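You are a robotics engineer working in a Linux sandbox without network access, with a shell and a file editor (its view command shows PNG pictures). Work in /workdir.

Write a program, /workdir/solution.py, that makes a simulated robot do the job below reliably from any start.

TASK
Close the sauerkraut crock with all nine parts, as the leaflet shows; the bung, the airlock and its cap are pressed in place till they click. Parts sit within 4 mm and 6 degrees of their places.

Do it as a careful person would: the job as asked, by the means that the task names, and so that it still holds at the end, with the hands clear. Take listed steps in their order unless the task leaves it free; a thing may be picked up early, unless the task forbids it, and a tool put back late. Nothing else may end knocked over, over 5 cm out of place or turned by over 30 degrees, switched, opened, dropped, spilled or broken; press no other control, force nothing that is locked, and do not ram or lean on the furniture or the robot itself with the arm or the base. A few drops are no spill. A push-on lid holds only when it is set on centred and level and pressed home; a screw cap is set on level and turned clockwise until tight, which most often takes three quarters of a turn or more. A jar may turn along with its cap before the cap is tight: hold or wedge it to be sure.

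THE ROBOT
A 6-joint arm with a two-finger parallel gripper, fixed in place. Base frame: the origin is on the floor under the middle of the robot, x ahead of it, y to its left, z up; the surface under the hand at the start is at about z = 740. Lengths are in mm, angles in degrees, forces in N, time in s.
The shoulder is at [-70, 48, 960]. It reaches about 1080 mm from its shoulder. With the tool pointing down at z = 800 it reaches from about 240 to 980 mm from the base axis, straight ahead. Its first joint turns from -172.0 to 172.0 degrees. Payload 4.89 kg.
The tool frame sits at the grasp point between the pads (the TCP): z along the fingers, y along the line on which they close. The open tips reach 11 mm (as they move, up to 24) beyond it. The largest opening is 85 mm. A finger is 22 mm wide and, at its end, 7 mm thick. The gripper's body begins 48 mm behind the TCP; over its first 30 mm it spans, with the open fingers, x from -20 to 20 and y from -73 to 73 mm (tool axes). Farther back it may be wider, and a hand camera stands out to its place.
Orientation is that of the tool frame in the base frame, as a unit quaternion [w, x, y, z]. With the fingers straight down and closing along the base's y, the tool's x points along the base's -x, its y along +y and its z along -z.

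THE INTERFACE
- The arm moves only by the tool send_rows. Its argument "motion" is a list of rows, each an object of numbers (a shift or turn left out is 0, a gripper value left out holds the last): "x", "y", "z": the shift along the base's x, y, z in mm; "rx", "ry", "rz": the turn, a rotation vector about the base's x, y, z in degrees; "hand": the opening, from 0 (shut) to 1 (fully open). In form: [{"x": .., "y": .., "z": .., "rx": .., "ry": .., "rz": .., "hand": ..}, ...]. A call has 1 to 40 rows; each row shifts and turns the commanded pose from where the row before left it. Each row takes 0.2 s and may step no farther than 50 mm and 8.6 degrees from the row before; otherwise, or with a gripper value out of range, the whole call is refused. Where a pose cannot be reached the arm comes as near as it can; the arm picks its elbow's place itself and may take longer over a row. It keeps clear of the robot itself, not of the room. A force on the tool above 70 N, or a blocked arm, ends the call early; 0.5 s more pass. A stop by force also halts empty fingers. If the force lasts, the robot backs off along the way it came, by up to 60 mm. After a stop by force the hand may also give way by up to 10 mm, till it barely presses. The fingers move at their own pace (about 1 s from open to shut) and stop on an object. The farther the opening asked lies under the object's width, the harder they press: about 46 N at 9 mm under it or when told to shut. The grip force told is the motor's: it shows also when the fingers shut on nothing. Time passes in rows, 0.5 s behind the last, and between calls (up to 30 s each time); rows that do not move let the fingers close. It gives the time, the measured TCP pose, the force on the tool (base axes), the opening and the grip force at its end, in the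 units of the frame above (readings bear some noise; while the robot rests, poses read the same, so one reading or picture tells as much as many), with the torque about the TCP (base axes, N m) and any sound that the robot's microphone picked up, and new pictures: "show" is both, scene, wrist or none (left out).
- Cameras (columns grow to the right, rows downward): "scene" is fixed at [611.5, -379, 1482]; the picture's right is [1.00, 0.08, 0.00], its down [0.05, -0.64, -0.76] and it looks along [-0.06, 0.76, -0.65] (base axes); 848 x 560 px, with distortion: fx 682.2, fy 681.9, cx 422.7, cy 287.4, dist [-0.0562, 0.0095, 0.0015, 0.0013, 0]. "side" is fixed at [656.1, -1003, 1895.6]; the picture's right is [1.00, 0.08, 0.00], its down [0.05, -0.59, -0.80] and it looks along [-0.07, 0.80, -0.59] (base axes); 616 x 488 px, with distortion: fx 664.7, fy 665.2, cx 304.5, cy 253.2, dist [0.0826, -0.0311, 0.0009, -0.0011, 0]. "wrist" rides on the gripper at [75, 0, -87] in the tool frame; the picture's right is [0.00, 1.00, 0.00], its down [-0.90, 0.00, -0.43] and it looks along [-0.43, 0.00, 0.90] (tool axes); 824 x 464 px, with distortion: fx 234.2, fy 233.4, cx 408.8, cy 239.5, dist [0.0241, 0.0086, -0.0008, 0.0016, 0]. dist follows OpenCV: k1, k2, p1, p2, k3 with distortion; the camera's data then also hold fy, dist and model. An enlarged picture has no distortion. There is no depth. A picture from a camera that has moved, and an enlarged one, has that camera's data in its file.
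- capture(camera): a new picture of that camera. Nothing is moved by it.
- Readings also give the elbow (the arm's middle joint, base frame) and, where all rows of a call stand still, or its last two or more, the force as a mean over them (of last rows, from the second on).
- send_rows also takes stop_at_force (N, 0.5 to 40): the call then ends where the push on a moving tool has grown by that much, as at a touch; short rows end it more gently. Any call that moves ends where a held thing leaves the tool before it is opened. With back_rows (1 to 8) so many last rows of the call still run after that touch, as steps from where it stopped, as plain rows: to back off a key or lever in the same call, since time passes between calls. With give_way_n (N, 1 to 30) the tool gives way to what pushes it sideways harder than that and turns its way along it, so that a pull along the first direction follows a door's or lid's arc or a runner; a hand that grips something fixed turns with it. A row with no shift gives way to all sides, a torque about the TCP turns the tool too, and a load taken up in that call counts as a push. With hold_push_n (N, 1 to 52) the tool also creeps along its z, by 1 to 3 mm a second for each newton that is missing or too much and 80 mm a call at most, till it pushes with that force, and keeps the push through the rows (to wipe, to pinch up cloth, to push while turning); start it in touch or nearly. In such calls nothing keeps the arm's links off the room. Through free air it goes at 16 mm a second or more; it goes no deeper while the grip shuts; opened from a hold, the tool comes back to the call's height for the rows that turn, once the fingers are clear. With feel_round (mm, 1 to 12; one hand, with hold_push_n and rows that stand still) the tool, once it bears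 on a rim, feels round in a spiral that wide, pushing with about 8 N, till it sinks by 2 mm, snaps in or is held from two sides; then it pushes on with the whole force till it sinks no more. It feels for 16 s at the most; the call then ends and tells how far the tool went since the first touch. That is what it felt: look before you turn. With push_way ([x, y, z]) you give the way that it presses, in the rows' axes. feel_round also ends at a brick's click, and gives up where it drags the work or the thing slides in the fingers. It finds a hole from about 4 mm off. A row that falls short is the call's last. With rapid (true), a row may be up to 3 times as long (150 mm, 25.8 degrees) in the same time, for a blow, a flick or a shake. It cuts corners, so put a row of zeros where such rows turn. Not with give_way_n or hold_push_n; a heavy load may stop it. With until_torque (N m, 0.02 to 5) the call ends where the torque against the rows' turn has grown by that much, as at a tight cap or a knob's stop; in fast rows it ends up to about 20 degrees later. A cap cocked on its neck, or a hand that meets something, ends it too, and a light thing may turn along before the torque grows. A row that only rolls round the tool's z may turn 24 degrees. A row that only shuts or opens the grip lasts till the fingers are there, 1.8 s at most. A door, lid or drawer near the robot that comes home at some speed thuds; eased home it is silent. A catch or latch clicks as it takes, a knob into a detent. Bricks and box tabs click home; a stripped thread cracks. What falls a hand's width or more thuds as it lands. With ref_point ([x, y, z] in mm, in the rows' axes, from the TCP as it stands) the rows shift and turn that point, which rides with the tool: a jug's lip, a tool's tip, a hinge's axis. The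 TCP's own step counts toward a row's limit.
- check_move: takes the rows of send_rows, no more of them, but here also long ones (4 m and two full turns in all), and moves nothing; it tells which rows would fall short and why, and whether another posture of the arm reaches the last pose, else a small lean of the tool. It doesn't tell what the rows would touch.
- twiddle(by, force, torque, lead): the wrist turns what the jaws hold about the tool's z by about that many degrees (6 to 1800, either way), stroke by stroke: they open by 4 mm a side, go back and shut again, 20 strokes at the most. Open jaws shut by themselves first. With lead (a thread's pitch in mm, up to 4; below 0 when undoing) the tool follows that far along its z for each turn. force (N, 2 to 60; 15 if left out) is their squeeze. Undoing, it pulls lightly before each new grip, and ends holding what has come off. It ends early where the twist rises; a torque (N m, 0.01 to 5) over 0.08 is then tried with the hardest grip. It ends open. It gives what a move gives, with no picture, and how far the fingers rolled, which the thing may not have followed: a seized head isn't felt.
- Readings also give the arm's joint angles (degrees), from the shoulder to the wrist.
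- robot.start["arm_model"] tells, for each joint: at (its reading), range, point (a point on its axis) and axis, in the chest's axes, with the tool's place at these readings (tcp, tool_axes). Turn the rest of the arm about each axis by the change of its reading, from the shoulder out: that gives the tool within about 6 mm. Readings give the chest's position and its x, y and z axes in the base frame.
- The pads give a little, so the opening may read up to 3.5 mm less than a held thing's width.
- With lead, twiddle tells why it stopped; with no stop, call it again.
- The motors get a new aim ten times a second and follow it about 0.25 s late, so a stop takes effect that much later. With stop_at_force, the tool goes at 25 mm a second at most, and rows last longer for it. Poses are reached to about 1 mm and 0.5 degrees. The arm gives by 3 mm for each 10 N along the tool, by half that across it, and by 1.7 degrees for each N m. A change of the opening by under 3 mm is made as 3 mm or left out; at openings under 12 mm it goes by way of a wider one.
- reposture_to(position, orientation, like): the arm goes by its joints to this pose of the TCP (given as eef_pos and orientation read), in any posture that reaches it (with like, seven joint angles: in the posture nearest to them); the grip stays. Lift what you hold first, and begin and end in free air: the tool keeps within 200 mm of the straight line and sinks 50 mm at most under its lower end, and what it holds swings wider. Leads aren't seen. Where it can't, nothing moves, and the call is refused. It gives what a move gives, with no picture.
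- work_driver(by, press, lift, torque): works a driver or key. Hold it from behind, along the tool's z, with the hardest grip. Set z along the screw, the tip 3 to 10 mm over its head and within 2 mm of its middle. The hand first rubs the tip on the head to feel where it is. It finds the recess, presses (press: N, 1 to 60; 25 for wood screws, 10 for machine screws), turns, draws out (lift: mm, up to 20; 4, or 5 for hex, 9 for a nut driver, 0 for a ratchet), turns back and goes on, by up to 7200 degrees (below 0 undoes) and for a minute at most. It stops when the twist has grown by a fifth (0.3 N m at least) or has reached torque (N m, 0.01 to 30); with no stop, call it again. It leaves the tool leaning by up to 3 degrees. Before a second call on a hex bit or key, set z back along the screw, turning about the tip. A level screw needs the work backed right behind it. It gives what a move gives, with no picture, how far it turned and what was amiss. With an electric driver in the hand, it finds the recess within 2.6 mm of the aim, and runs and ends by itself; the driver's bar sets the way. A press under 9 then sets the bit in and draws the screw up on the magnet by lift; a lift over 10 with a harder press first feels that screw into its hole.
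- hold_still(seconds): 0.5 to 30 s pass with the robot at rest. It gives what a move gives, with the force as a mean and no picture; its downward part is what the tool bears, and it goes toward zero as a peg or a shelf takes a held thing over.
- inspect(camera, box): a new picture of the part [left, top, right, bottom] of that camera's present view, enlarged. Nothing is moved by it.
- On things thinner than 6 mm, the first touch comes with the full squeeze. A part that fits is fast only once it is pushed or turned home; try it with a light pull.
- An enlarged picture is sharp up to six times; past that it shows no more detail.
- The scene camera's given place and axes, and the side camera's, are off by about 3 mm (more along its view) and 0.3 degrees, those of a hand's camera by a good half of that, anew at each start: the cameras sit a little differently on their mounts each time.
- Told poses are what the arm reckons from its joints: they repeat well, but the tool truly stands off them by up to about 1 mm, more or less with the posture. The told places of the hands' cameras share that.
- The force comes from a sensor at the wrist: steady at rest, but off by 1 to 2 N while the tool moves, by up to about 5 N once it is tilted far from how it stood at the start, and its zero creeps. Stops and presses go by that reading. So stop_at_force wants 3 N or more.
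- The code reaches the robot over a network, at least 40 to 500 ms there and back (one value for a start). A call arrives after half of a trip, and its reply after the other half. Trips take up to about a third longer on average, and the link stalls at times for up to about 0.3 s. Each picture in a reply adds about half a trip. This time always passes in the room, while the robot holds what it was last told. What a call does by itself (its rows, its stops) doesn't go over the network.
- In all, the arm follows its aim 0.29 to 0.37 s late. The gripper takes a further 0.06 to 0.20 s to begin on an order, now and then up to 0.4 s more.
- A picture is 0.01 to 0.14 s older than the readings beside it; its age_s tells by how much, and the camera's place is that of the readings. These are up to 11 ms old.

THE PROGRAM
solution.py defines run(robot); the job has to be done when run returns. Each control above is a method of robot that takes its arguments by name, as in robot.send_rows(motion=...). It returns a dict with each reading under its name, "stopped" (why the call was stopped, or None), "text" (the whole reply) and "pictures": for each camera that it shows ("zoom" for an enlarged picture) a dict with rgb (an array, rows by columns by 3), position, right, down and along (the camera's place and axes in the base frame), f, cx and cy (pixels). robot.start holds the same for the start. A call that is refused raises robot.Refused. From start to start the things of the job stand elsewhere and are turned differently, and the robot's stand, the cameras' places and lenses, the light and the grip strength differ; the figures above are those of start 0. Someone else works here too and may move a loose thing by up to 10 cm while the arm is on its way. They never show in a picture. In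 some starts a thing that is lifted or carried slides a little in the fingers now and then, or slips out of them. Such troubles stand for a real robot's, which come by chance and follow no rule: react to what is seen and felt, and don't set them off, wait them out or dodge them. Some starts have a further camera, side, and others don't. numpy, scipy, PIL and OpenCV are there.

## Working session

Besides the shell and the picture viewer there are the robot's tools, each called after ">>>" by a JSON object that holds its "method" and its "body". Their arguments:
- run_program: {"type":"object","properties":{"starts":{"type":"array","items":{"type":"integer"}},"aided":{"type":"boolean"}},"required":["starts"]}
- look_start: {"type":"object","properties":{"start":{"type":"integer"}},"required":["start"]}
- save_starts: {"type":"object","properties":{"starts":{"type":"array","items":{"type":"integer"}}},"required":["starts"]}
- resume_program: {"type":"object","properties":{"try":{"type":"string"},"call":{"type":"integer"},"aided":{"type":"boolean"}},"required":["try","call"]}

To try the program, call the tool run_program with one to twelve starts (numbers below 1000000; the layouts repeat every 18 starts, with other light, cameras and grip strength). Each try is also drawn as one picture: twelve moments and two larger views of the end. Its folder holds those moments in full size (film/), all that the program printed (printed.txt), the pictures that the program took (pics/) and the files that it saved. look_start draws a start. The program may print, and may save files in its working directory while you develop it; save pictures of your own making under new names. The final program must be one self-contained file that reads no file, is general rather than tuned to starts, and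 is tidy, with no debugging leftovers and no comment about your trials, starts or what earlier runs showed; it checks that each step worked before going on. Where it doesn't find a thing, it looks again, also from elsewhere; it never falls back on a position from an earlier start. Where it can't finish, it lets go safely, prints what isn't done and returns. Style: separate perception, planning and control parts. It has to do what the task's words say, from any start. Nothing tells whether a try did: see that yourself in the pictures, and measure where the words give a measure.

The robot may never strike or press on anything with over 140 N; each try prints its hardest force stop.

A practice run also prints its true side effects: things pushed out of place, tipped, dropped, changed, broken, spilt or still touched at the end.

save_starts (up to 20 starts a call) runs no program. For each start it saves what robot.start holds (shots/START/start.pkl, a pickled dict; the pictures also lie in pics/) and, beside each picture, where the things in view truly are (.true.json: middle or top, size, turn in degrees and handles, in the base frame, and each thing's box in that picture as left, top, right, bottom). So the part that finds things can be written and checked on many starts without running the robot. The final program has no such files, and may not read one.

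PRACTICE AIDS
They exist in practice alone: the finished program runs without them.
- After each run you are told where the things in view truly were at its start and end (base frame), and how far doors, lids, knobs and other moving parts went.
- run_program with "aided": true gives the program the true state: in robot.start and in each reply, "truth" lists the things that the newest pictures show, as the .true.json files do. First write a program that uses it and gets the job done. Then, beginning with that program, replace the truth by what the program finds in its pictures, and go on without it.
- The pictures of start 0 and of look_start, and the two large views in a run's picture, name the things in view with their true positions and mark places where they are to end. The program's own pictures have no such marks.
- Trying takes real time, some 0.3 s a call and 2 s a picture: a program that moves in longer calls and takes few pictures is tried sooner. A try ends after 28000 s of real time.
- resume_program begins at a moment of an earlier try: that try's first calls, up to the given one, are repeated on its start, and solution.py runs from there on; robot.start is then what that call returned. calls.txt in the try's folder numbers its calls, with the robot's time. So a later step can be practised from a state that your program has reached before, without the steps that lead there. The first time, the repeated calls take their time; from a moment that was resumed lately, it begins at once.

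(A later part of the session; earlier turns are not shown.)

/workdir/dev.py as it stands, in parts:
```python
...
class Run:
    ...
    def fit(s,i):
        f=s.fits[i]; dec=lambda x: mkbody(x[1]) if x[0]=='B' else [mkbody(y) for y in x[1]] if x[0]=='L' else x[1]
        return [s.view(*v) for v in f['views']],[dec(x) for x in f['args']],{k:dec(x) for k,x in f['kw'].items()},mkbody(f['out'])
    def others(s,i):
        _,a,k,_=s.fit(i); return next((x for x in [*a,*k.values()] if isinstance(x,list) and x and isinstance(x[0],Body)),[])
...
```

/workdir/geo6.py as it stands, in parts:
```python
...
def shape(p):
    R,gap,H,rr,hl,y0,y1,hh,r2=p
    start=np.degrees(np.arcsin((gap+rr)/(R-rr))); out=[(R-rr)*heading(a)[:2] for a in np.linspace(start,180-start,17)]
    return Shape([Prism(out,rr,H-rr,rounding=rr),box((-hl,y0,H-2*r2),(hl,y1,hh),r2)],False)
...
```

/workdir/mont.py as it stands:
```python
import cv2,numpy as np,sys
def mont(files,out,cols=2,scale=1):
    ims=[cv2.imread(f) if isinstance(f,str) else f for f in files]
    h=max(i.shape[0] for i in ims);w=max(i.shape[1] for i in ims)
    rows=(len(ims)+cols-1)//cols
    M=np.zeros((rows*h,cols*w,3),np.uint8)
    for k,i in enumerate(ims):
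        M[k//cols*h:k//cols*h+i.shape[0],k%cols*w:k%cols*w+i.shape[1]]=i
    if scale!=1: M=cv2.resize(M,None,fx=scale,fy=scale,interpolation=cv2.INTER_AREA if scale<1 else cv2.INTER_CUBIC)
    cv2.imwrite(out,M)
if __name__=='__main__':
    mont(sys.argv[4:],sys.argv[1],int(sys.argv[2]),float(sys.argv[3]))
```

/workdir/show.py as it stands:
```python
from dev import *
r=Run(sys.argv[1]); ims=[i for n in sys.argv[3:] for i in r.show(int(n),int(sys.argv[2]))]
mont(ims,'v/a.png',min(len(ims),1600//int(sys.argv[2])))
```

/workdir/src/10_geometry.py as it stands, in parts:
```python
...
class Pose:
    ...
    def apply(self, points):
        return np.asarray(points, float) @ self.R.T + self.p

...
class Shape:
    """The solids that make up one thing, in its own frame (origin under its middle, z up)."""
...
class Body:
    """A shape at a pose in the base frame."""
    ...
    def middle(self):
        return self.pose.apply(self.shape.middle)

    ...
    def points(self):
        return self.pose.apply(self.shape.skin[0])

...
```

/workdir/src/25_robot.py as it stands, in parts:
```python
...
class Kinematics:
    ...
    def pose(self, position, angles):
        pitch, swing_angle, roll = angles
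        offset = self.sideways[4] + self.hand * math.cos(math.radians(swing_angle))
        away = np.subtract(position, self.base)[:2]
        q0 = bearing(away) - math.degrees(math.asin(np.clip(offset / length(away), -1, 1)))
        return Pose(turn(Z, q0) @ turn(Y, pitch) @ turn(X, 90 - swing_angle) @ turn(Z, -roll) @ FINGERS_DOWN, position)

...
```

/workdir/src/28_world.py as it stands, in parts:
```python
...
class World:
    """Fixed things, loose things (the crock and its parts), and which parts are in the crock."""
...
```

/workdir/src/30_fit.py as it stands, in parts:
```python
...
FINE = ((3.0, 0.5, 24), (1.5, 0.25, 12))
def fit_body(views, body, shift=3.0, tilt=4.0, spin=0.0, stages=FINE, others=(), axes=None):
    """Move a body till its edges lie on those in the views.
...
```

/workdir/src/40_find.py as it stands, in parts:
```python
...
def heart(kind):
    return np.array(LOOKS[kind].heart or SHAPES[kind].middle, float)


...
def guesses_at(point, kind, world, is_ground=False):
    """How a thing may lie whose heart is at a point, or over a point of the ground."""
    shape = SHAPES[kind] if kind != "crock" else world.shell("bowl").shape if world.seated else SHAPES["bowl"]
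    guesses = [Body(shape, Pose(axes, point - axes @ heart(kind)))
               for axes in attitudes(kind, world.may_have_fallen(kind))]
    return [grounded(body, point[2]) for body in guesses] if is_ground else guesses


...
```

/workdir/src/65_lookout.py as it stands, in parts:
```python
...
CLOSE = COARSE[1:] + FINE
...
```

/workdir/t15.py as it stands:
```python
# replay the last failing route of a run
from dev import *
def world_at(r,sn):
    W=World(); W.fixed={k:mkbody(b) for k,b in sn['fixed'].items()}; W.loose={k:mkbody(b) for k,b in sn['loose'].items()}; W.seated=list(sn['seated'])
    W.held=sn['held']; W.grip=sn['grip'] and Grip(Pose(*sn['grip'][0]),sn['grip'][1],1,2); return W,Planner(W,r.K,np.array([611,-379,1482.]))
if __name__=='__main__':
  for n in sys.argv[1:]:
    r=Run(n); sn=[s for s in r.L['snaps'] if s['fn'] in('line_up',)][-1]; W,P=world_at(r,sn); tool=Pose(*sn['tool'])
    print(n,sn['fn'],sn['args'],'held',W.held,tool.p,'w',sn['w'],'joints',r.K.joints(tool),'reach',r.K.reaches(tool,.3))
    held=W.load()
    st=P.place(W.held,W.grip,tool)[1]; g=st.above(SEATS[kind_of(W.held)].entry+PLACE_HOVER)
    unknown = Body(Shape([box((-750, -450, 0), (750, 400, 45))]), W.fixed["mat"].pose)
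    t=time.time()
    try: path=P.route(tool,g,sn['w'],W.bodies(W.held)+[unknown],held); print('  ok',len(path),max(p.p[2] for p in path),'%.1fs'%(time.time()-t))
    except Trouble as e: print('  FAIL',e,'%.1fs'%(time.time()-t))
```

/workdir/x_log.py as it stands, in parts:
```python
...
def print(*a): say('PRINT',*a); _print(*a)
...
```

>>> {"method": "run_program", "body": {"starts": [82,83,85,86,87,88,89,91]}}

```text
start 82: the program ran to its end; ended at 644 s after 365 calls; force stops 0; side effects: none; picture: runs/031_start82/film.png
truly, at the start (base frame, mm): sauerkraut crock middle [573.0, 499.0, 804.0], turned 65.0 degrees; press plate middle [515.0, 769.0, 770.0], turned -45.0 degrees; half-moon weight middle [419.0, 653.0, 769.0], turned -45.0 degrees; half-moon weight middle [437.0, 897.0, 769.0], turned -45.0 degrees; crock seal middle [343.0, 781.0, 757.0], turned -45.0 degrees; crock lid middle [896.0, 516.0, 768.0], turned -82.0 degrees; airlock float middle [728.0, 222.0, 757.0], turned -114.0 degrees; rubber bung middle [819.0, 242.0, 764.0], turned -145.0 degrees; airlock middle [640.0, 316.0, 758.0], turned -147.0 degrees; airlock cap middle [785.0, 300.0, 758.0], turned 61.0 degrees
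truly, at the end (base frame, mm): sauerkraut crock middle [573.0, 499.0, 804.0], turned 65.0 degrees; press plate middle [573.0, 499.0, 825.0], turned -28.0 degrees; half-moon weight middle [605.0, 484.0, 830.0], turned -115.0 degrees; half-moon weight middle [541.0, 515.0, 830.0], turned 64.0 degrees; crock seal middle [573.0, 499.0, 857.0], turned -81.0 degrees; crock lid middle [573.0, 500.0, 874.0], turned 32.0 degrees; airlock float middle [573.0, 501.0, 929.0], turned 122.0 degrees; rubber bung middle [573.0, 500.0, 893.0], turned -99.0 degrees; airlock middle [573.0, 500.0, 919.0], turned -30.0 degrees; airlock cap middle [573.0, 500.0, 951.0], turned 146.0 degrees
float: stopped in row 13: the held thing left the tool; the commanded pose is now the measured one
The crock is closed.

start 83: the program ran to its end; ended at 656 s after 272 calls; force stops 0; side effects: none; picture: runs/031_start83/film.png
truly, at the start (base frame, mm): sauerkraut crock middle [410.0, 387.0, 804.0], turned -52.0 degrees; press plate middle [373.0, 699.0, 770.0], turned -45.0 degrees; half-moon weight middle [235.0, 511.0, 765.0], turned 76.0 degrees; half-moon weight middle [296.0, 826.0, 769.0], turned -45.0 degrees; crock seal middle [155.0, 665.0, 757.0], turned -33.0 degrees; crock lid middle [729.0, 475.0, 768.0], turned 110.0 degrees; airlock float middle [502.0, 214.0, 757.0], turned -174.0 degrees; rubber bung middle [588.0, 332.0, 764.0], turned -83.0 degrees; airlock middle [707.0, 231.0, 772.0], turned 131.0 degrees; airlock cap middle [680.0, 127.0, 758.0], turned 128.0 degrees; green work board middle [474.0, 502.0, 754.0], turned -45.0 degrees
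truly, at the end (base frame, mm): sauerkraut crock middle [410.0, 387.0, 804.0], turned -52.0 degrees; press plate middle [410.0, 388.0, 825.0], turned -22.0 degrees; half-moon weight middle [400.0, 583.0, 769.0], turned -34.0 degrees; half-moon weight middle [438.0, 410.0, 830.0], turned -51.0 degrees; crock seal middle [155.0, 665.0, 757.0], turned -33.0 degrees; crock lid middle [729.0, 475.0, 768.0], turned 110.0 degrees; airlock float middle [502.0, 214.0, 757.0], turned -174.0 degrees; rubber bung middle [588.0, 332.0, 764.0], turned -83.0 degrees; airlock middle [707.0, 231.0, 771.0], turned 117.0 degrees; airlock cap middle [680.0, 127.0, 758.0], turned 128.0 degrees; green work board middle [474.0, 502.0, 754.0], turned -45.0 degrees
weight 2: stopped in row 3: the held thing left the tool; the commanded pose is now the measured one
weight 2: the fingers didn't close on it as they should
weight 2: the fingers didn't close on it as they should
weight 2: the fingers didn't close on it as they should
weight 2: the fingers didn't close on it as they should
weight 2: the fingers didn't close on it as they should
weight 2: the fingers didn't close on it as they should
weight 2: the fingers didn't close on it as they should
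weight 2: the fingers didn't close on it as they should
weight 2: the fingers didn't close on it as they should
Stopping: gave up on the weight 2.
Not done: weight 2, seal, lid, bung, airlock, float, cap.

start 85: the program ran to its end; ended at 619 s after 352 calls; force stops 0; side effects: none; picture: runs/031_start85/film.png
truly, at the start (base frame, mm): sauerkraut crock middle [523.0, 453.0, 804.0], turned -45.0 degrees; press plate middle [444.0, 628.0, 770.0], turned -45.0 degrees; half-moon weight middle [439.0, 271.0, 757.0], turned 23.0 degrees; half-moon weight middle [366.0, 755.0, 769.0], turned -45.0 degrees; crock seal middle [272.0, 640.0, 757.0], turned -45.0 degrees; crock lid middle [826.0, 367.0, 768.0], turned 81.0 degrees; airlock float middle [680.0, 204.0, 769.0], turned 131.0 degrees; rubber bung middle [763.0, 76.0, 764.0], turned -137.0 degrees; airlock middle [647.0, 65.0, 758.0], turned 107.0 degrees; airlock cap middle [573.0, 196.0, 756.0], turned 101.0 degrees
truly, at the end (base frame, mm): sauerkraut crock middle [523.0, 453.0, 804.0], turned -45.0 degrees; press plate middle [524.0, 453.0, 825.0], turned -55.0 degrees; half-moon weight middle [548.0, 479.0, 830.0], turned -45.0 degrees; half-moon weight middle [499.0, 427.0, 830.0], turned 136.0 degrees; crock seal middle [523.0, 453.0, 857.0], turned -92.0 degrees; crock lid middle [523.0, 452.0, 874.0], turned -39.0 degrees; airlock float middle [523.0, 450.0, 929.0], turned 165.0 degrees; rubber bung middle [523.0, 452.0, 893.0], turned -131.0 degrees; airlock middle [523.0, 452.0, 919.0], turned 75.0 degrees; airlock cap middle [523.0, 452.0, 951.0], turned 140.0 degrees
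weight 1: it sits badly
The crock is closed.

start 86: the program ran to its end; ended at 622 s after 373 calls; force stops 1, the hardest at 70 N; side effects: none; picture: runs/031_start86/film.png
truly, at the start (base frame, mm): sauerkraut crock middle [599.0, 402.0, 804.0], turned -144.0 degrees; press plate middle [550.0, 734.0, 770.0], turned -45.0 degrees; half-moon weight middle [480.0, 582.0, 769.0], turned -176.0 degrees; half-moon weight middle [472.0, 861.0, 769.0], turned -45.0 degrees; crock seal middle [378.0, 746.0, 757.0], turned -45.0 degrees; crock lid middle [907.0, 477.0, 770.0], turned -105.0 degrees; airlock float middle [936.0, 201.0, 757.0], turned -152.0 degrees; rubber bung middle [801.0, 274.0, 764.0], turned 104.0 degrees; airlock middle [763.0, 157.0, 758.0], turned -92.0 degrees; airlock cap middle [833.0, 335.0, 758.0], turned 106.0 degrees
truly, at the end (base frame, mm): sauerkraut crock middle [599.0, 402.0, 804.0], turned -144.0 degrees; press plate middle [598.0, 402.0, 825.0], turned -86.0 degrees; half-moon weight middle [620.0, 374.0, 830.0], turned -144.0 degrees; half-moon weight middle [577.0, 431.0, 830.0], turned 37.0 degrees; crock seal middle [598.0, 403.0, 857.0], turned -47.0 degrees; crock lid middle [599.0, 402.0, 874.0], turned -169.0 degrees; airlock float middle [599.0, 402.0, 929.0], turned -130.0 degrees; rubber bung middle [599.0, 402.0, 893.0], turned 129.0 degrees; airlock middle [599.0, 402.0, 919.0], turned 156.0 degrees; airlock cap middle [599.0, 402.0, 951.0], turned -172.0 degrees
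The crock is closed.

start 87: the program ran to its end; ended at 623 s after 374 calls; force stops 0; side effects: none; picture: runs/031_start87/film.png
truly, at the start (base frame, mm): sauerkraut crock middle [558.0, 629.0, 804.0], turned -45.0 degrees; press plate middle [479.0, 805.0, 770.0], turned -45.0 degrees; half-moon weight middle [382.0, 565.0, 764.0], turned -167.0 degrees; half-moon weight middle [401.0, 932.0, 769.0], turned -45.0 degrees; crock seal middle [307.0, 817.0, 757.0], turned -45.0 degrees; crock lid middle [820.0, 532.0, 770.0], turned 23.0 degrees; airlock float middle [648.0, 303.0, 751.0], turned -52.0 degrees; rubber bung middle [669.0, 414.0, 764.0], turned -112.0 degrees; airlock middle [831.0, 308.0, 786.0], turned -45.0 degrees; airlock cap middle [735.0, 246.0, 755.0], turned 58.0 degrees
truly, at the end (base frame, mm): sauerkraut crock middle [559.0, 630.0, 804.0], turned -45.0 degrees; press plate middle [559.0, 630.0, 825.0], turned -60.0 degrees; half-moon weight middle [534.0, 604.0, 830.0], turned 134.0 degrees; half-moon weight middle [584.0, 655.0, 830.0], turned -45.0 degrees; crock seal middle [559.0, 629.0, 857.0], turned -70.0 degrees; crock lid middle [559.0, 630.0, 874.0], turned -18.0 degrees; airlock float middle [558.0, 630.0, 929.0], turned 11.0 degrees; rubber bung middle [559.0, 630.0, 893.0], turned -146.0 degrees; airlock middle [559.0, 630.0, 919.0], turned 8.0 degrees; airlock cap middle [559.0, 630.0, 951.0], turned 88.0 degrees
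float: stopped in row 11: the held thing left the tool; the commanded pose is now the measured one
The crock is closed.

start 88: the program ran to its end; ended at 603 s after 335 calls; force stops 0; side effects: none; picture: runs/031_start88/film.png
truly, at the start (base frame, mm): sauerkraut crock middle [483.0, 499.0, 804.0], turned -132.0 degrees; press plate middle [409.0, 663.0, 770.0], turned -45.0 degrees; half-moon weight middle [297.0, 430.0, 763.0], turned 78.0 degrees; half-moon weight middle [331.0, 791.0, 769.0], turned -45.0 degrees; crock seal middle [192.0, 614.0, 757.0], turned 91.0 degrees; crock lid middle [778.0, 417.0, 768.0], turned -108.0 degrees; airlock float middle [721.0, 128.0, 769.0], turned -147.0 degrees; rubber bung middle [514.0, 217.0, 752.0], turned 57.0 degrees; airlock middle [582.0, 70.0, 758.0], turned 77.0 degrees; airlock cap middle [681.0, 85.0, 755.0], turned 44.0 degrees
truly, at the end (base frame, mm): sauerkraut crock middle [483.0, 499.0, 804.0], turned -132.0 degrees; press plate middle [483.0, 498.0, 825.0], turned -25.0 degrees; half-moon weight middle [457.0, 522.0, 830.0], turned 48.0 degrees; half-moon weight middle [509.0, 476.0, 830.0], turned -133.0 degrees; crock seal middle [483.0, 499.0, 857.0], turned 125.0 degrees; crock lid middle [484.0, 499.0, 874.0], turned -60.0 degrees; airlock float middle [484.0, 499.0, 929.0], turned -107.0 degrees; rubber bung middle [484.0, 499.0, 893.0], turned 153.0 degrees; airlock middle [484.0, 499.0, 919.0], turned -105.0 degrees; airlock cap middle [484.0, 499.0, 951.0], turned 159.0 degrees
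The crock is closed.

start 89: the program ran to its end; ended at 585 s after 353 calls; force stops 1, the hardest at 70 N; side effects: none; picture: runs/031_start89/film.png
truly, at the start (base frame, mm): sauerkraut crock middle [488.0, 559.0, 804.0], turned -45.0 degrees; press plate middle [409.0, 734.0, 770.0], turned -45.0 degrees; half-moon weight middle [308.0, 466.0, 763.0], turned -140.0 degrees; half-moon weight middle [331.0, 861.0, 769.0], turned -45.0 degrees; crock seal middle [237.0, 746.0, 757.0], turned -45.0 degrees; crock lid middle [767.0, 455.0, 770.0], turned -70.0 degrees; airlock float middle [815.0, 219.0, 751.0], turned 43.0 degrees; rubber bung middle [712.0, 129.0, 752.0], turned 128.0 degrees; airlock middle [566.0, 180.0, 758.0], turned 108.0 degrees; airlock cap middle [500.0, 175.0, 746.0], turned 154.0 degrees; green work board middle [509.0, 537.0, 754.0], turned -45.0 degrees
truly, at the end (base frame, mm): sauerkraut crock middle [488.0, 559.0, 804.0], turned -45.0 degrees; press plate middle [488.0, 559.0, 825.0], turned -98.0 degrees; half-moon weight middle [463.0, 533.0, 830.0], turned 135.0 degrees; half-moon weight middle [513.0, 585.0, 830.0], turned -44.0 degrees; crock seal middle [488.0, 560.0, 857.0], turned -73.0 degrees; crock lid middle [488.0, 560.0, 874.0], turned -81.0 degrees; airlock float middle [488.0, 560.0, 929.0], turned 65.0 degrees; rubber bung middle [488.0, 560.0, 893.0], turned 92.0 degrees; airlock middle [488.0, 560.0, 919.0], turned 41.0 degrees; airlock cap middle [488.0, 560.0, 951.0], turned -117.0 degrees; green work board middle [509.0, 537.0, 754.0], turned -45.0 degrees
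weight 2: the fingers didn't close on it as they should
The crock is closed.

start 91: the program ran to its end; ended at 660 s after 346 calls; force stops 0; side effects: none; picture: runs/031_start91/film.png
truly, at the start (base frame, mm): sauerkraut crock middle [523.0, 523.0, 804.0], turned -45.0 degrees; press plate middle [444.0, 699.0, 770.0], turned -45.0 degrees; half-moon weight middle [379.0, 481.0, 769.0], turned -55.0 degrees; half-moon weight middle [366.0, 826.0, 769.0], turned -45.0 degrees; crock seal middle [218.0, 653.0, 757.0], turned -122.0 degrees; crock lid middle [775.0, 468.0, 770.0], turned -126.0 degrees; airlock float middle [597.0, 219.0, 757.0], turned 94.0 degrees; rubber bung middle [768.0, 153.0, 764.0], turned 113.0 degrees; airlock middle [683.0, 219.0, 770.0], turned -139.0 degrees; airlock cap middle [637.0, 265.0, 758.0], turned 166.0 degrees; green work board middle [544.0, 502.0, 754.0], turned -45.0 degrees
truly, at the end (base frame, mm): sauerkraut crock middle [523.0, 524.0, 804.0], turned -45.0 degrees; press plate middle [524.0, 523.0, 825.0], turned -78.0 degrees; half-moon weight middle [548.0, 548.0, 830.0], turned -44.0 degrees; half-moon weight middle [499.0, 499.0, 830.0], turned 136.0 degrees; crock seal middle [524.0, 523.0, 857.0], turned -112.0 degrees; crock lid middle [523.0, 523.0, 874.0], turned -116.0 degrees; airlock float middle [524.0, 523.0, 929.0], turned 161.0 degrees; rubber bung middle [523.0, 523.0, 893.0], turned 64.0 degrees; airlock middle [523.0, 523.0, 919.0], turned 88.0 degrees; airlock cap middle [523.0, 523.0, 951.0], turned -152.0 degrees; green work board middle [544.0, 502.0, 754.0], turned -45.0 degrees
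lid: stopped in row 3: the held thing left the tool; the commanded pose is now the measured one
lid: stopped in row 1: the held thing left the tool; the commanded pose is now the measured one
The crock is closed.
```

```bash
cd /workdir; awk '/^recover weight 2/{c++} c>=1' runs/031_start83/log.txt | sed -n 1,34p | cut -c1-175; grep -n "hand 25\|hand 26\|hand 2[0-9]\.0" runs/031_start83/log.txt | cut -c1-150 | tail -4
```

```text
recover weight 2 stopped in row 3: the held thing left the tool; the commanded pose is now the measured one [call 87, cpu 54]
   #88 t174.5 rows 3 [-3.  -2.4 17.6]   -> [228.7 503.8 824.6] F [-0.7  0.  -0.6] w 25.30 0.20  
   #89 t176.0 rows 4 [-4.5 -3.2 23.4]   -> [223.4 500.6 847.7] F [-0.5 -0.3 -0.4] w 25.30 0.00  
   #90 t178.2 rows 2 [0. 0. 0.] hand 85.0  -> [223.5 500.6 847.7] F [-0.3 -0.2 -0.5] w 85.10 0.10  
fetch weight 2 [call 90, cpu 54]
search weight 2 [call 90, cpu 54]
   #91 t182.9 rows 18 [-15.4  -4.4 211.1]   -> [ 208.8  497.  1059. ] F [-0.1 -0.2 -0.5] w 85.10 0.00  
spot weight 2 [call 93, cpu 55]
  fit39 find weight v [37, 38] 0.79 [0.91, 0.67] mid [235.9 514.  756.9] tilt 9.2 yaw 75.2 
study weight 2 [call 93, cpu 63]
   #94 t195.2 rows 11 [  43.5   33.4 -196.5]   -> [251.9 529.9 863. ] F [-0.1  0.5 -0.3] w 85.10 0.10  
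  fit40 recognise weight v [39, 40] 0.55 [0.58, 0.52] mid [237.3 510.6 767.3] tilt 23.1 yaw 76.0 
  fit41 fit_body other v [39, 40] 0.50 [0.43, 0.57] mid [243.5 508.1 772.8] tilt 23.2 yaw 76.0 moved [ 1.1 -0.3  0.3] 0.1deg
transfer weight 2 [call 96, cpu 68]
   grip pitch 0 w 12 p [-0.  32.3 47.8] lean 23 open 30
take weight 2 [call 96, cpu 69]
   #97 t204.4 rows 14 [ 16.1 -42.2 -13.2]   -> [268.4 488.1 849.5] F [-0.8 -0.   1.3] w 85.10 0.10  
confirm weight 2 [call 97, cpu 69]
  fit42 fit_body weight v [39, 40, 41, 42] 0.49 [0.57, 0.55, 0.4, 0.43] mid [237.7 510.4 767.5] tilt 23.0 yaw 75.8 moved [ 0.4 -0.2  0.1] 0.7deg
   #100 t206.8 rows 2 [0. 0. 0.] hand 30.0  -> [268.4 488.  849.4] F [-0.7  0.1  1.2] w 29.90 0.00  
   #101 t208.2 rows 3 [ -6.    4.6 -17.9]   -> [262.4 492.4 831.3] F [-0.7 -0.1  0.9] w 29.90 0.00  
   #102 t211.1 rows 10 [-12.2  10.1 -36.6]  {'stop_at_force': 6} -> [251.  501.6 797.1] F [-0.3 -0.2  2.1] w 29.90 0.20 TOUCH 
   #103 t213.8 rows 3 [0. 0. 0.] hand 2.0  -> [250.  501.1 804.3] F [-7.6 -2.6 16.5] w 2.10 0.10 stopped in row 3: the held thing left the tool; the commanded pose is now the 
   #104 t215.4 rows 2 [0. 0. 0.] hand 30.0  -> [250.2 501.1 803.4] F [-1.  -0.7  1.4] w 29.90 0.10  
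TROUBLE in take the fingers didn't close on it as they should
PRINT weight 2: the fingers didn't close on it as they should
recover weight 2 the fingers didn't close on it as they should [call 104, cpu 69]
   #105 t217.0 rows 4 [ 6.4 -4.7 16.2]   -> [257.2 496.4 819.5] F [-0.6  0.1  0.7] w 29.90 0.00  
   #106 t218.6 rows 4 [11.3 -8.7 30.4]   -> [268.5 487.4 850. ] F [-0.7 -0.5  1. ] w 29.90 0.10  
   #107 t220.5 rows 2 [0. 0. 0.] hand 85.0  -> [268.4 487.4 849.9] F [-0.6 -0.3  0.9] w 84.90 0.10  
fetch weight 2 [call 107, cpu 69]
search weight 2 [call 107, cpu 69]
   #108 t225.2 rows 18 [-38.1  -4.6 208.9]   -> [ 230.6  483.5 1058.4] F [-0.2  0.  -0.2] w 84.90 0.10  
spot weight 2 [call 110, cpu 70]
83:   #47 t101.1 rows 2 [0. 0. 0.] hand 25.0  -> [410.8 388.1 846.8] F [0.1 0.1 0.1] w 24.40 0.10  
107:   #62 t129.8 rows 3 [0. 0. 0.] hand 25.0  -> [293.5 823.7 795.5] F [-0.6  0.1  0.6] w 36.10 55.80  
143:   #86 t171.7 rows 3 [0. 0. 0.] hand 25.0  -> [234.1 508.5 789.6] F [-1.2 -0.9  0.6] w 36.10 56.70  
```

```bash
cd /workdir && grep -n "recognise weight\|find weight\|grip pitch\|hand 2.0\|hand 25.0" runs/031_start83/log.txt | cut -c1-150 | sed -n '5,40p'; python3 show.py 031_start83 400 39 40 >/dev/null; python3 - <<'EOF'
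from PIL import Image; print(Image.open('/workdir/v/a.png').size)
EOF
```

```text
97:  fit30 recognise weight v [25, 26] 0.77 [0.82, 0.72] mid [296.1 826.9 769.3] tilt 0.5 yaw -44.9 
99:   grip pitch 0 w 35 p [-0.  32.3 43.4] lean 1 open 53
107:   #62 t129.8 rows 3 [0. 0. 0.] hand 25.0  -> [293.5 823.7 795.5] F [-0.6  0.1  0.6] w 36.10 55.80  
133:  fit37 recognise weight v [33, 34] 0.67 [0.77, 0.57] mid [234.6 512.8 762. ] tilt 12.3 yaw 76.1 
135:   grip pitch 0 w 35 p [ 0.  32.3 43.4] lean 12 open 53
143:   #86 t171.7 rows 3 [0. 0. 0.] hand 25.0  -> [234.1 508.5 789.6] F [-1.2 -0.9  0.6] w 36.10 56.70  
155:  fit39 find weight v [37, 38] 0.79 [0.91, 0.67] mid [235.9 514.  756.9] tilt 9.2 yaw 75.2 
158:  fit40 recognise weight v [39, 40] 0.55 [0.58, 0.52] mid [237.3 510.6 767.3] tilt 23.1 yaw 76.0 
161:   grip pitch 0 w 12 p [-0.  32.3 47.8] lean 23 open 30
169:   #103 t213.8 rows 3 [0. 0. 0.] hand 2.0  -> [250.  501.1 804.3] F [-7.6 -2.6 16.5] w 2.10 0.10 stopped in row 3: the held thing left the tool; t
181:  fit43 find weight v [43, 44] 0.82 [0.92, 0.72] mid [237.  512.9 757.6] tilt 10.8 yaw 77.8 
184:  fit44 recognise weight v [45, 46] 0.51 [0.42, 0.6] mid [239.7 512.1 766.5] tilt 22.5 yaw 77.6 
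186:  fit46 recognise weight v [45, 46] 0.67 [0.76, 0.57] mid [235.5 513.4 750.7] tilt 169.0 yaw -102.6 
190:   grip pitch 125 w 51 p [-13.1  35.5 -10.1] lean 46 open 69
210:  fit48 recognise weight v [49, 50] 0.48 [0.59, 0.37] mid [403.9 587.7 786.5] tilt 26.1 yaw 145.6 
213:   grip pitch 0 w 12 p [ 0.  32.3 47.8] lean 26 open 30
222:   #139 t321.4 rows 3 [0. 0. 0.] hand 2.0  -> [413.9 600.8 814.1] F [ 0.2  0.3 -0.1] w 2.10 0.00  
234:  fit51 find weight v [53, 54] 0.68 [0.76, 0.61] mid [402.6 583.  778.3] tilt 0.7 yaw 146.0 
237:  fit52 recognise weight v [55, 56] 0.64 [0.69, 0.59] mid [400.3 584.1 783.9] tilt 0.9 yaw 146.2 
239:   grip pitch 0 w 12 p [ 0.  32.3 47.8] lean 1 open 30
250:   #159 t374.0 rows 3 [0. 0. 0.] hand 2.0  -> [403.1 584.7 812.7] F [-0.2  0.1  0.2] w 1.60 0.20  
262:  fit54 find weight v [59, 60] 0.70 [0.8, 0.6] mid [405.2 583.  772.6] tilt 4.4 yaw 146.3 
265:  fit55 recognise weight v [61, 62] 0.63 [0.65, 0.6] mid [400.1 583.6 785.1] tilt 0.7 yaw 146.2 
267:   grip pitch 0 w 12 p [ 0.  32.3 47.8] lean 1 open 30
277:   #178 t420.2 rows 3 [0. 0. 0.] hand 2.0  -> [401.5 586.2 816.3] F [-0.3 -0.   0.1] w 1.60 0.00  
289:  fit57 find weight v [65, 66] 0.70 [0.79, 0.61] mid [405.2 583.  772.8] tilt 3.9 yaw 146.3 
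292:  fit58 recognise weight v [67, 68] 0.63 [0.67, 0.59] mid [399.9 583.6 785.4] tilt 0.7 yaw 146.2 
294:   grip pitch 0 w 12 p [ 0.  32.3 47.8] lean 1 open 30
302:   #195 t463.2 rows 3 [0. 0. 0.] hand 2.0  -> [402.3 586.1 815.4] F [-0.8 -0.2  0.3] w 1.20 0.20  
314:  fit60 find weight v [71, 72] 0.70 [0.78, 0.61] mid [405.3 583.1 772.9] tilt 3.4 yaw 146.3 
317:  fit61 recognise weight v [73, 74] 0.63 [0.66, 0.6] mid [400.2 582.9 784.3] tilt 1.4 yaw 146.6 
319:   grip pitch 0 w 12 p [ 0.  32.3 47.8] lean 1 open 30
328:   #213 t505.5 rows 3 [0. 0. 0.] hand 2.0  -> [402.3 585.3 814.8] F [-0.6 -0.5  0. ] w 2.10 0.10  
340:  fit63 find weight v [77, 78] 0.69 [0.79, 0.59] mid [405.4 583.  772. ] tilt 4.6 yaw 146.3 
343:  fit64 recognise weight v [79, 80] 0.65 [0.7, 0.59] mid [400.2 583.4 784.4] tilt 1.7 yaw 146.6 
345:   grip pitch 0 w 12 p [ 0.  32.3 47.8] lean 2 open 30
(1600, 400)
```

View /workdir/v/a.png

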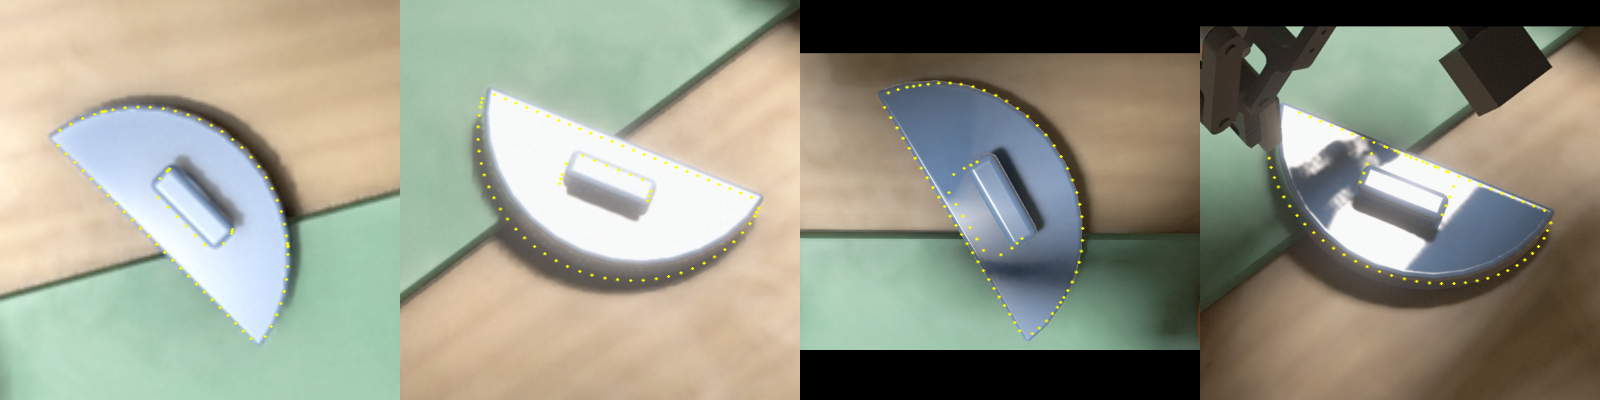

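```bash
cd /workdir && sed -n '129,148p;185,212p' runs/031_start83/log.txt | cut -c1-160 | grep -v "^fetch\|^study\|^transfer"
```

```text
install weight 2 [call 76, cpu 52]
   #77 t158.0 rows 12 [-183.5  120.6  -95.3]   -> [252.4 528.7 865.7] F [-0.2  0.1 -0. ] w 85.10 0.00  
  fit37 recognise weight v [33, 34] 0.67 [0.77, 0.57] mid [234.6 512.8 762. ] tilt 12.3 yaw 76.1 
   grip pitch 0 w 35 p [ 0.  32.3 43.4] lean 12 open 53
take weight 2 [call 79, cpu 54]
   #80 t163.6 rows 16 [-29.2 -28.1 -18.8]   -> [222.3 500.6 847.5] F [-0.5  0.1 -0.3] w 85.10 0.00  
confirm weight 2 [call 80, cpu 54]
  fit38 fit_body weight v [33, 34, 35, 36] 0.57 [0.55, 0.52, 0.79, 0.4] mid [235.7 512.8 763.1] tilt 12.4 yaw 76.2 moved [ 1.1 -0.1  1.1] 0.3deg
   #83 t165.6 rows 2 [0. 0. 0.] hand 53.0  -> [222.3 500.6 847.5] F [-0.5  0.1 -0.4] w 53.10 0.00  
   #84 t166.9 rows 3 [  5.2   2.7 -19. ]   -> [227.1 502.8 828. ] F [-0.3 -0.2 -0.3] w 53.10 0.10  
   #85 t169.7 rows 10 [  7.1   5.7 -38.6]  {'stop_at_force': 6} -> [234.3 508.7 789.4] F [-0.7 -0.1  0. ] w 53.10 0.00  
   #86 t171.7 rows 3 [0. 0. 0.] hand 25.0  -> [234.1 508.5 789.6] F [-1.2 -0.9  0.6] w 36.10 56.70  
   #87 t173.1 rows 3 [-3.  -2.4 17.6]   -> [231.2 506.2 806.8] F [-0.5 -0.3 -0.9] w 25.30 0.10 stopped in row 3: the held thing left the tool; the commanded pos
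TROUBLE in take stopped in row 3: the held thing left the tool; the commanded pose is now the measured one
PRINT weight 2: stopped in row 3: the held thing left the tool; the commanded pose is now the measured one
recover weight 2 stopped in row 3: the held thing left the tool; the commanded pose is now the measured one [call 87, cpu 54]
   #88 t174.5 rows 3 [-3.  -2.4 17.6]   -> [228.7 503.8 824.6] F [-0.7  0.  -0.6] w 25.30 0.20  
  fit45 fit_body other v [45, 46] 0.31 [0.01, 0.6] mid [244.9 510.  771.7] tilt 22.5 yaw 77.6 moved [ 0.1 -0.1  0. ] 0.0deg
  fit46 recognise weight v [45, 46] 0.67 [0.76, 0.57] mid [235.5 513.4 750.7] tilt 169.0 yaw -102.6 
lay_out weight 2 [call 113, cpu 90]
   grip pitch 125 w 51 p [-13.1  35.5 -10.1] lean 46 open 69
take weight 2 [call 113, cpu 95]
   #114 t261.8 rows 36 [  3.8 -14.9 -24.9]   -> [246.  519.2 838.3] F [ 0.6 -0.  -1.2] w 84.90 0.10  
confirm weight 2 [call 114, cpu 95]
  fit47 fit_body weight v [45, 46, 47, 48] 0.63 [0.73, 0.7, 0.37, 0.72] mid [236.2 513.8 750.4] tilt 170.2 yaw -102.4 moved [ 0.6  0.3 -0.4] 2.3deg
   #117 t263.8 rows 2 [0. 0. 0.] hand 69.0  -> [246.  519.3 838.4] F [ 0.8  0.1 -1.3] w 68.80 0.10  
   #118 t265.1 rows 3 [ -1.9   1.7 -19.5]   -> [244.3 521.  819.2] F [ 0.6 -0.1 -1.2] w 68.80 0.00  
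   #119 t268.1 rows 11 [ -4.5   0.9 -40.1]  {'stop_at_force': 6} -> [240.1 522.1 779.7] F [ 0.8  0.2 -1.3] w 68.80 0.10  
   #120 t270.1 rows 3 [0. 0. 0.] hand 41.0  -> [239.9 522.2 779.5] F [ 0.6  0.6 -1. ] w 52.00 56.50  
   #121 t271.7 rows 4 [ 1.9 -0.5 17.9]   -> [241.9 521.6 797.8] F [ 0.9  0.4 -4.1] w 52.00 56.50  
   #122 t273.4 rows 5 [ 4.3 -1.  40.9]   -> [246.2 521.  838.5] F [ 0.6  0.1 -3.8] w 52.00 57.60  
set_down [call 122, cpu 95]
   #123 t280.7 rows 30 [154.7  66.   21.8]   -> [399.6 587.8 860. ] F [-0.4 -0.9 -1. ] w 52.00 56.60  
   #124 t287.6 rows 35 [  1.3  -0.8 -69.7]  {'stop_at_force': 4} -> [399.2 587.3 802.9] F [-0.5 -0.3 -0.6] w 52.00 56.50 TOUCH 
   #125 t288.9 rows 2 [0. 0. 0.] hand 63.0  -> [399.5 587.8 803.2] F [-0.3 -1.   1. ] w 62.80 0.00  
   #126 t290.3 rows 3 [ 0.4 -0.2 18. ]   -> [399.5 587.8 821.2] F [-0.7 -1.1  0.4] w 62.80 0.00  
   #127 t291.8 rows 4 [ 1.4 -0.8 39.1]   -> [401.  587.1 860.4] F [-0.9 -1.3  1.2] w 62.80 0.00  
   #128 t293.8 rows 2 [0. 0. 0.] hand 85.0  -> [401.  587.1 860.4] F [-0.8 -1.2  0.9] w 84.90 0.00  
   #129 t300.5 rows 28 [-11.   31.5  55.3]   -> [390.  617.5 915.7] F [-0.3 -0.1 -0. ] w 84.90 0.00  
  fit48 recognise weight v [49, 50] 0.48 [0.59, 0.37] mid [403.9 587.7 786.5] tilt 26.1 yaw 145.6 
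  fit49 fit_body other v [49, 50] 0.37 [0.38, 0.37] mid [407.2 592.7 791.2] tilt 26.1 yaw 145.5 moved [0.1 0.1 0. ] 0.1deg
```

```bash
cd /workdir && cat t17.py | head -30; sed -n 1,60p dev.py | grep -n "def \|class " ; cat > t21.py <<'EOF'
from dev import *
r=Run('runs/031_start83')
for i,prior in ((40,39),(44,43),(52,51)):
    V,a,kw,b=r.fit(i); o=r.others(i); b0=r.fit(prior)[3]
    W=World(); W.handled={'weight 2'}
    G=[b0]+guesses_at(b0.pose.apply(heart('weight')),'weight',W)
    reach=float(np.clip(b0.shape.radius/3.5,9,20))
    T=[fit_body(V,g,reach/2,8,10,((reach,reach/6,24),(reach/2,reach/9,8)),o) for g in G]
    idx=sorted(range(len(T)),key=lambda k:-T[k].score)
    print('fit',i,'prior rank',idx.index(0))
    for k in idx[:9]+[0]:
        f=fit_body(V,T[k].body,3,5,5,CLOSE,o)
        slab,h=(Body(Shape([s],False),f.body.pose) for s in f.body.shape.solids)
        hs=fit_body(V,h,.3,.3,.3,FINE[:1],[slab,*o]).score
        print('  %3d coarse %.2f tilt %4.1f -> %.2f ev %3.0f tilt %4.1f handle %.2f low %.0f'%(k,T[k].score,T[k].body.tilt,f.score,f.evidence,f.body.tilt,hs,f.body.points[:,2].min()),f.body.middle.round())
EOF
OMP_NUM_THREADS=1 python3 t21.py
```

```text
from dev import *
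from t15 import world_at
W=World(); W.handled={'weight 1'}
for d in ['runs/021_start36','runs/021_start42']+sorted(glob.glob('runs/024*')):
    r=Run(d); out=[]
    for i,f in enumerate(r.fits):
        if f['out'][0]!='weight' or f['fn']!='recognise' or f['score']<0.3: continue
        V,a,kw,b=r.fit(i); o=r.others(i); c=right_side_up(V,Fit(b,f['score']),guesses_at(b.pose.apply(heart('weight')),'weight',W),o,CLOSE)
        out.append('%d: %.2f t%.0f'%(i,f['score'],b.tilt)+(' -> %.2f t%.0f %s'%(c.score,c.body.tilt,c.body.middle.round()) if c.body is not b else ''))
    print(d[5:],' | '.join(out))
for n in ('024_start36','024_start50'):
    r=Run(n); sn=[s for s in r.L['snaps'] if s['fn']=='search'][-1]; W,P=world_at(r,sn); W.handled=set(ORDER)
    i=next(i for i,l in enumerate(r.L['views']) if l['call']>sn['call']); V=[r.view(j) for j in (i,i+1)]
    for v in V: v.gains=sn['gains'][v.camera]
    f=find(V,'cap',W,W.hiders('cap'),[W.fixed['mat']]+[W.loose[o] for o in W.members('crock')]); print(n,f and (f.score,f.body.middle,f.body.tilt))
    if f:
        W.loose['cap']=f.body; g,s=P.transfer('cap',Pose(*sn['tool']),P.place); print(g and g.pose.p, s and s.tool.p)
q=[]
for d in glob.glob('runs/022*')+glob.glob('runs/01[78]*'):
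    r=Run(d); q+=[r.K.joints(Pose(*s['tool']))[1] for s in r.L['snaps']]
print(np.sort(q)[:10])
6:def draw(view,bodies,others=(),size=500,crop=True,col=(0,255,255),gain=True):
19:def undist(p):
22:def toolof(r): q=r['orientation']; return Pose(Rotation.from_quat([*q[1:],q[0]]).as_matrix(),r['eef_pos'])
23:def survey_log(i):
33:def pad_mount(v):
37:def mkbody(d):
44:class Run:
45:    def __init__(s,name):
48:    def view(s,i,pose=None,slack=None):
52:    def fit(s,i):
55:    def others(s,i):
57:    def show(s,i,size=420,body=None):
fit 40 prior rank 9
   21 coarse 0.76 tilt 23.9 -> 0.55 ev  30 tilt 23.1 handle 0.50 low 735 [237. 511. 767.]
  106 coarse 0.75 tilt 29.8 -> 0.54 ev  30 tilt 23.1 handle 0.51 low 735 [237. 510. 767.]
   33 coarse 0.75 tilt 24.7 -> 0.55 ev  31 tilt 23.0 handle 0.50 low 735 [237. 511. 768.]
  105 coarse 0.75 tilt 26.7 -> 0.50 ev  22 tilt 25.2 handle 0.50 low 736 [237. 510. 769.]
   22 coarse 0.75 tilt 28.5 -> 0.55 ev  30 tilt 23.2 handle 0.51 low 734 [237. 510. 767.]
   34 coarse 0.75 tilt 25.8 -> 0.53 ev  26 tilt 24.6 handle 0.50 low 735 [237. 510. 768.]
   94 coarse 0.74 tilt 29.3 -> 0.56 ev  32 tilt 23.4 handle 0.53 low 734 [237. 510. 768.]
    5 coarse 0.74 tilt 14.1 -> 0.66 ev  55 tilt 12.0 handle 0.74 low 739 [233. 513. 762.]
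   82 coarse 0.73 tilt 19.4 -> 0.66 ev  53 tilt 19.7 handle 0.72 low 737 [233. 513. 762.]
    0 coarse 0.73 tilt 14.5 -> 0.66 ev  55 tilt 12.0 handle 0.74 low 739 [233. 513. 762.]
fit 44 prior rank 7
   34 coarse 0.79 tilt 23.7 -> 0.45 ev   9 tilt 22.4 handle 0.31 low 735 [239. 511. 768.]
   22 coarse 0.78 tilt 23.5 -> 0.51 ev  20 tilt 22.5 handle 0.31 low 734 [240. 512. 766.]
   33 coarse 0.78 tilt 22.6 -> 0.46 ev  11 tilt 22.7 handle 0.31 low 735 [239. 511. 768.]
  106 coarse 0.78 tilt 29.3 -> 0.42 ev   5 tilt 25.2 handle 0.31 low 732 [240. 511. 765.]
  105 coarse 0.77 tilt 24.2 -> 0.46 ev  10 tilt 22.6 handle 0.31 low 735 [239. 511. 768.]
    5 coarse 0.77 tilt 10.4 -> 0.66 ev  50 tilt 12.7 handle 0.74 low 739 [235. 512. 762.]
   21 coarse 0.76 tilt 20.3 -> 0.45 ev  11 tilt 25.6 handle 0.32 low 735 [240. 511. 766.]
    0 coarse 0.76 tilt 10.7 -> 0.66 ev  51 tilt 12.7 handle 0.80 low 739 [235. 512. 762.]
   70 coarse 0.76 tilt 15.9 -> 0.66 ev  50 tilt 12.8 handle 0.74 low 739 [235. 512. 762.]
    0 coarse 0.76 tilt 10.7 -> 0.66 ev  51 tilt 12.7 handle 0.80 low 739 [235. 512. 762.]
fit 52 prior rank 3
    8 coarse 0.76 tilt  0.7 -> 0.64 ev  48 tilt  1.2 handle 0.07 low 766 [401. 584. 783.]
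    9 coarse 0.76 tilt  1.2 -> 0.64 ev  48 tilt  1.2 handle 0.07 low 766 [401. 584. 783.]
   72 coarse 0.75 tilt  1.7 -> 0.64 ev  48 tilt  1.1 handle 0.07 low 766 [401. 584. 783.]
    0 coarse 0.75 tilt  0.8 -> 0.64 ev  48 tilt  1.1 handle 0.07 low 766 [401. 584. 783.]
   24 coarse 0.74 tilt  4.4 -> 0.64 ev  48 tilt  1.2 handle 0.07 low 766 [401. 584. 783.]
   36 coarse 0.74 tilt  1.4 -> 0.64 ev  48 tilt  1.1 handle 0.07 low 766 [401. 584. 783.]
   60 coarse 0.73 tilt 21.7 -> 0.62 ev  44 tilt  0.7 handle 0.07 low 766 [400. 584. 784.]
   84 coarse 0.73 tilt  8.3 -> 0.64 ev  48 tilt  1.2 handle 0.07 low 766 [401. 584. 783.]
   48 coarse 0.72 tilt 22.2 -> 0.61 ev  44 tilt  0.8 handle 0.07 low 766 [401. 584. 783.]
    0 coarse 0.75 tilt  0.8 -> 0.64 ev  48 tilt  1.1 handle 0.07 low 766 [401. 584. 783.]
```

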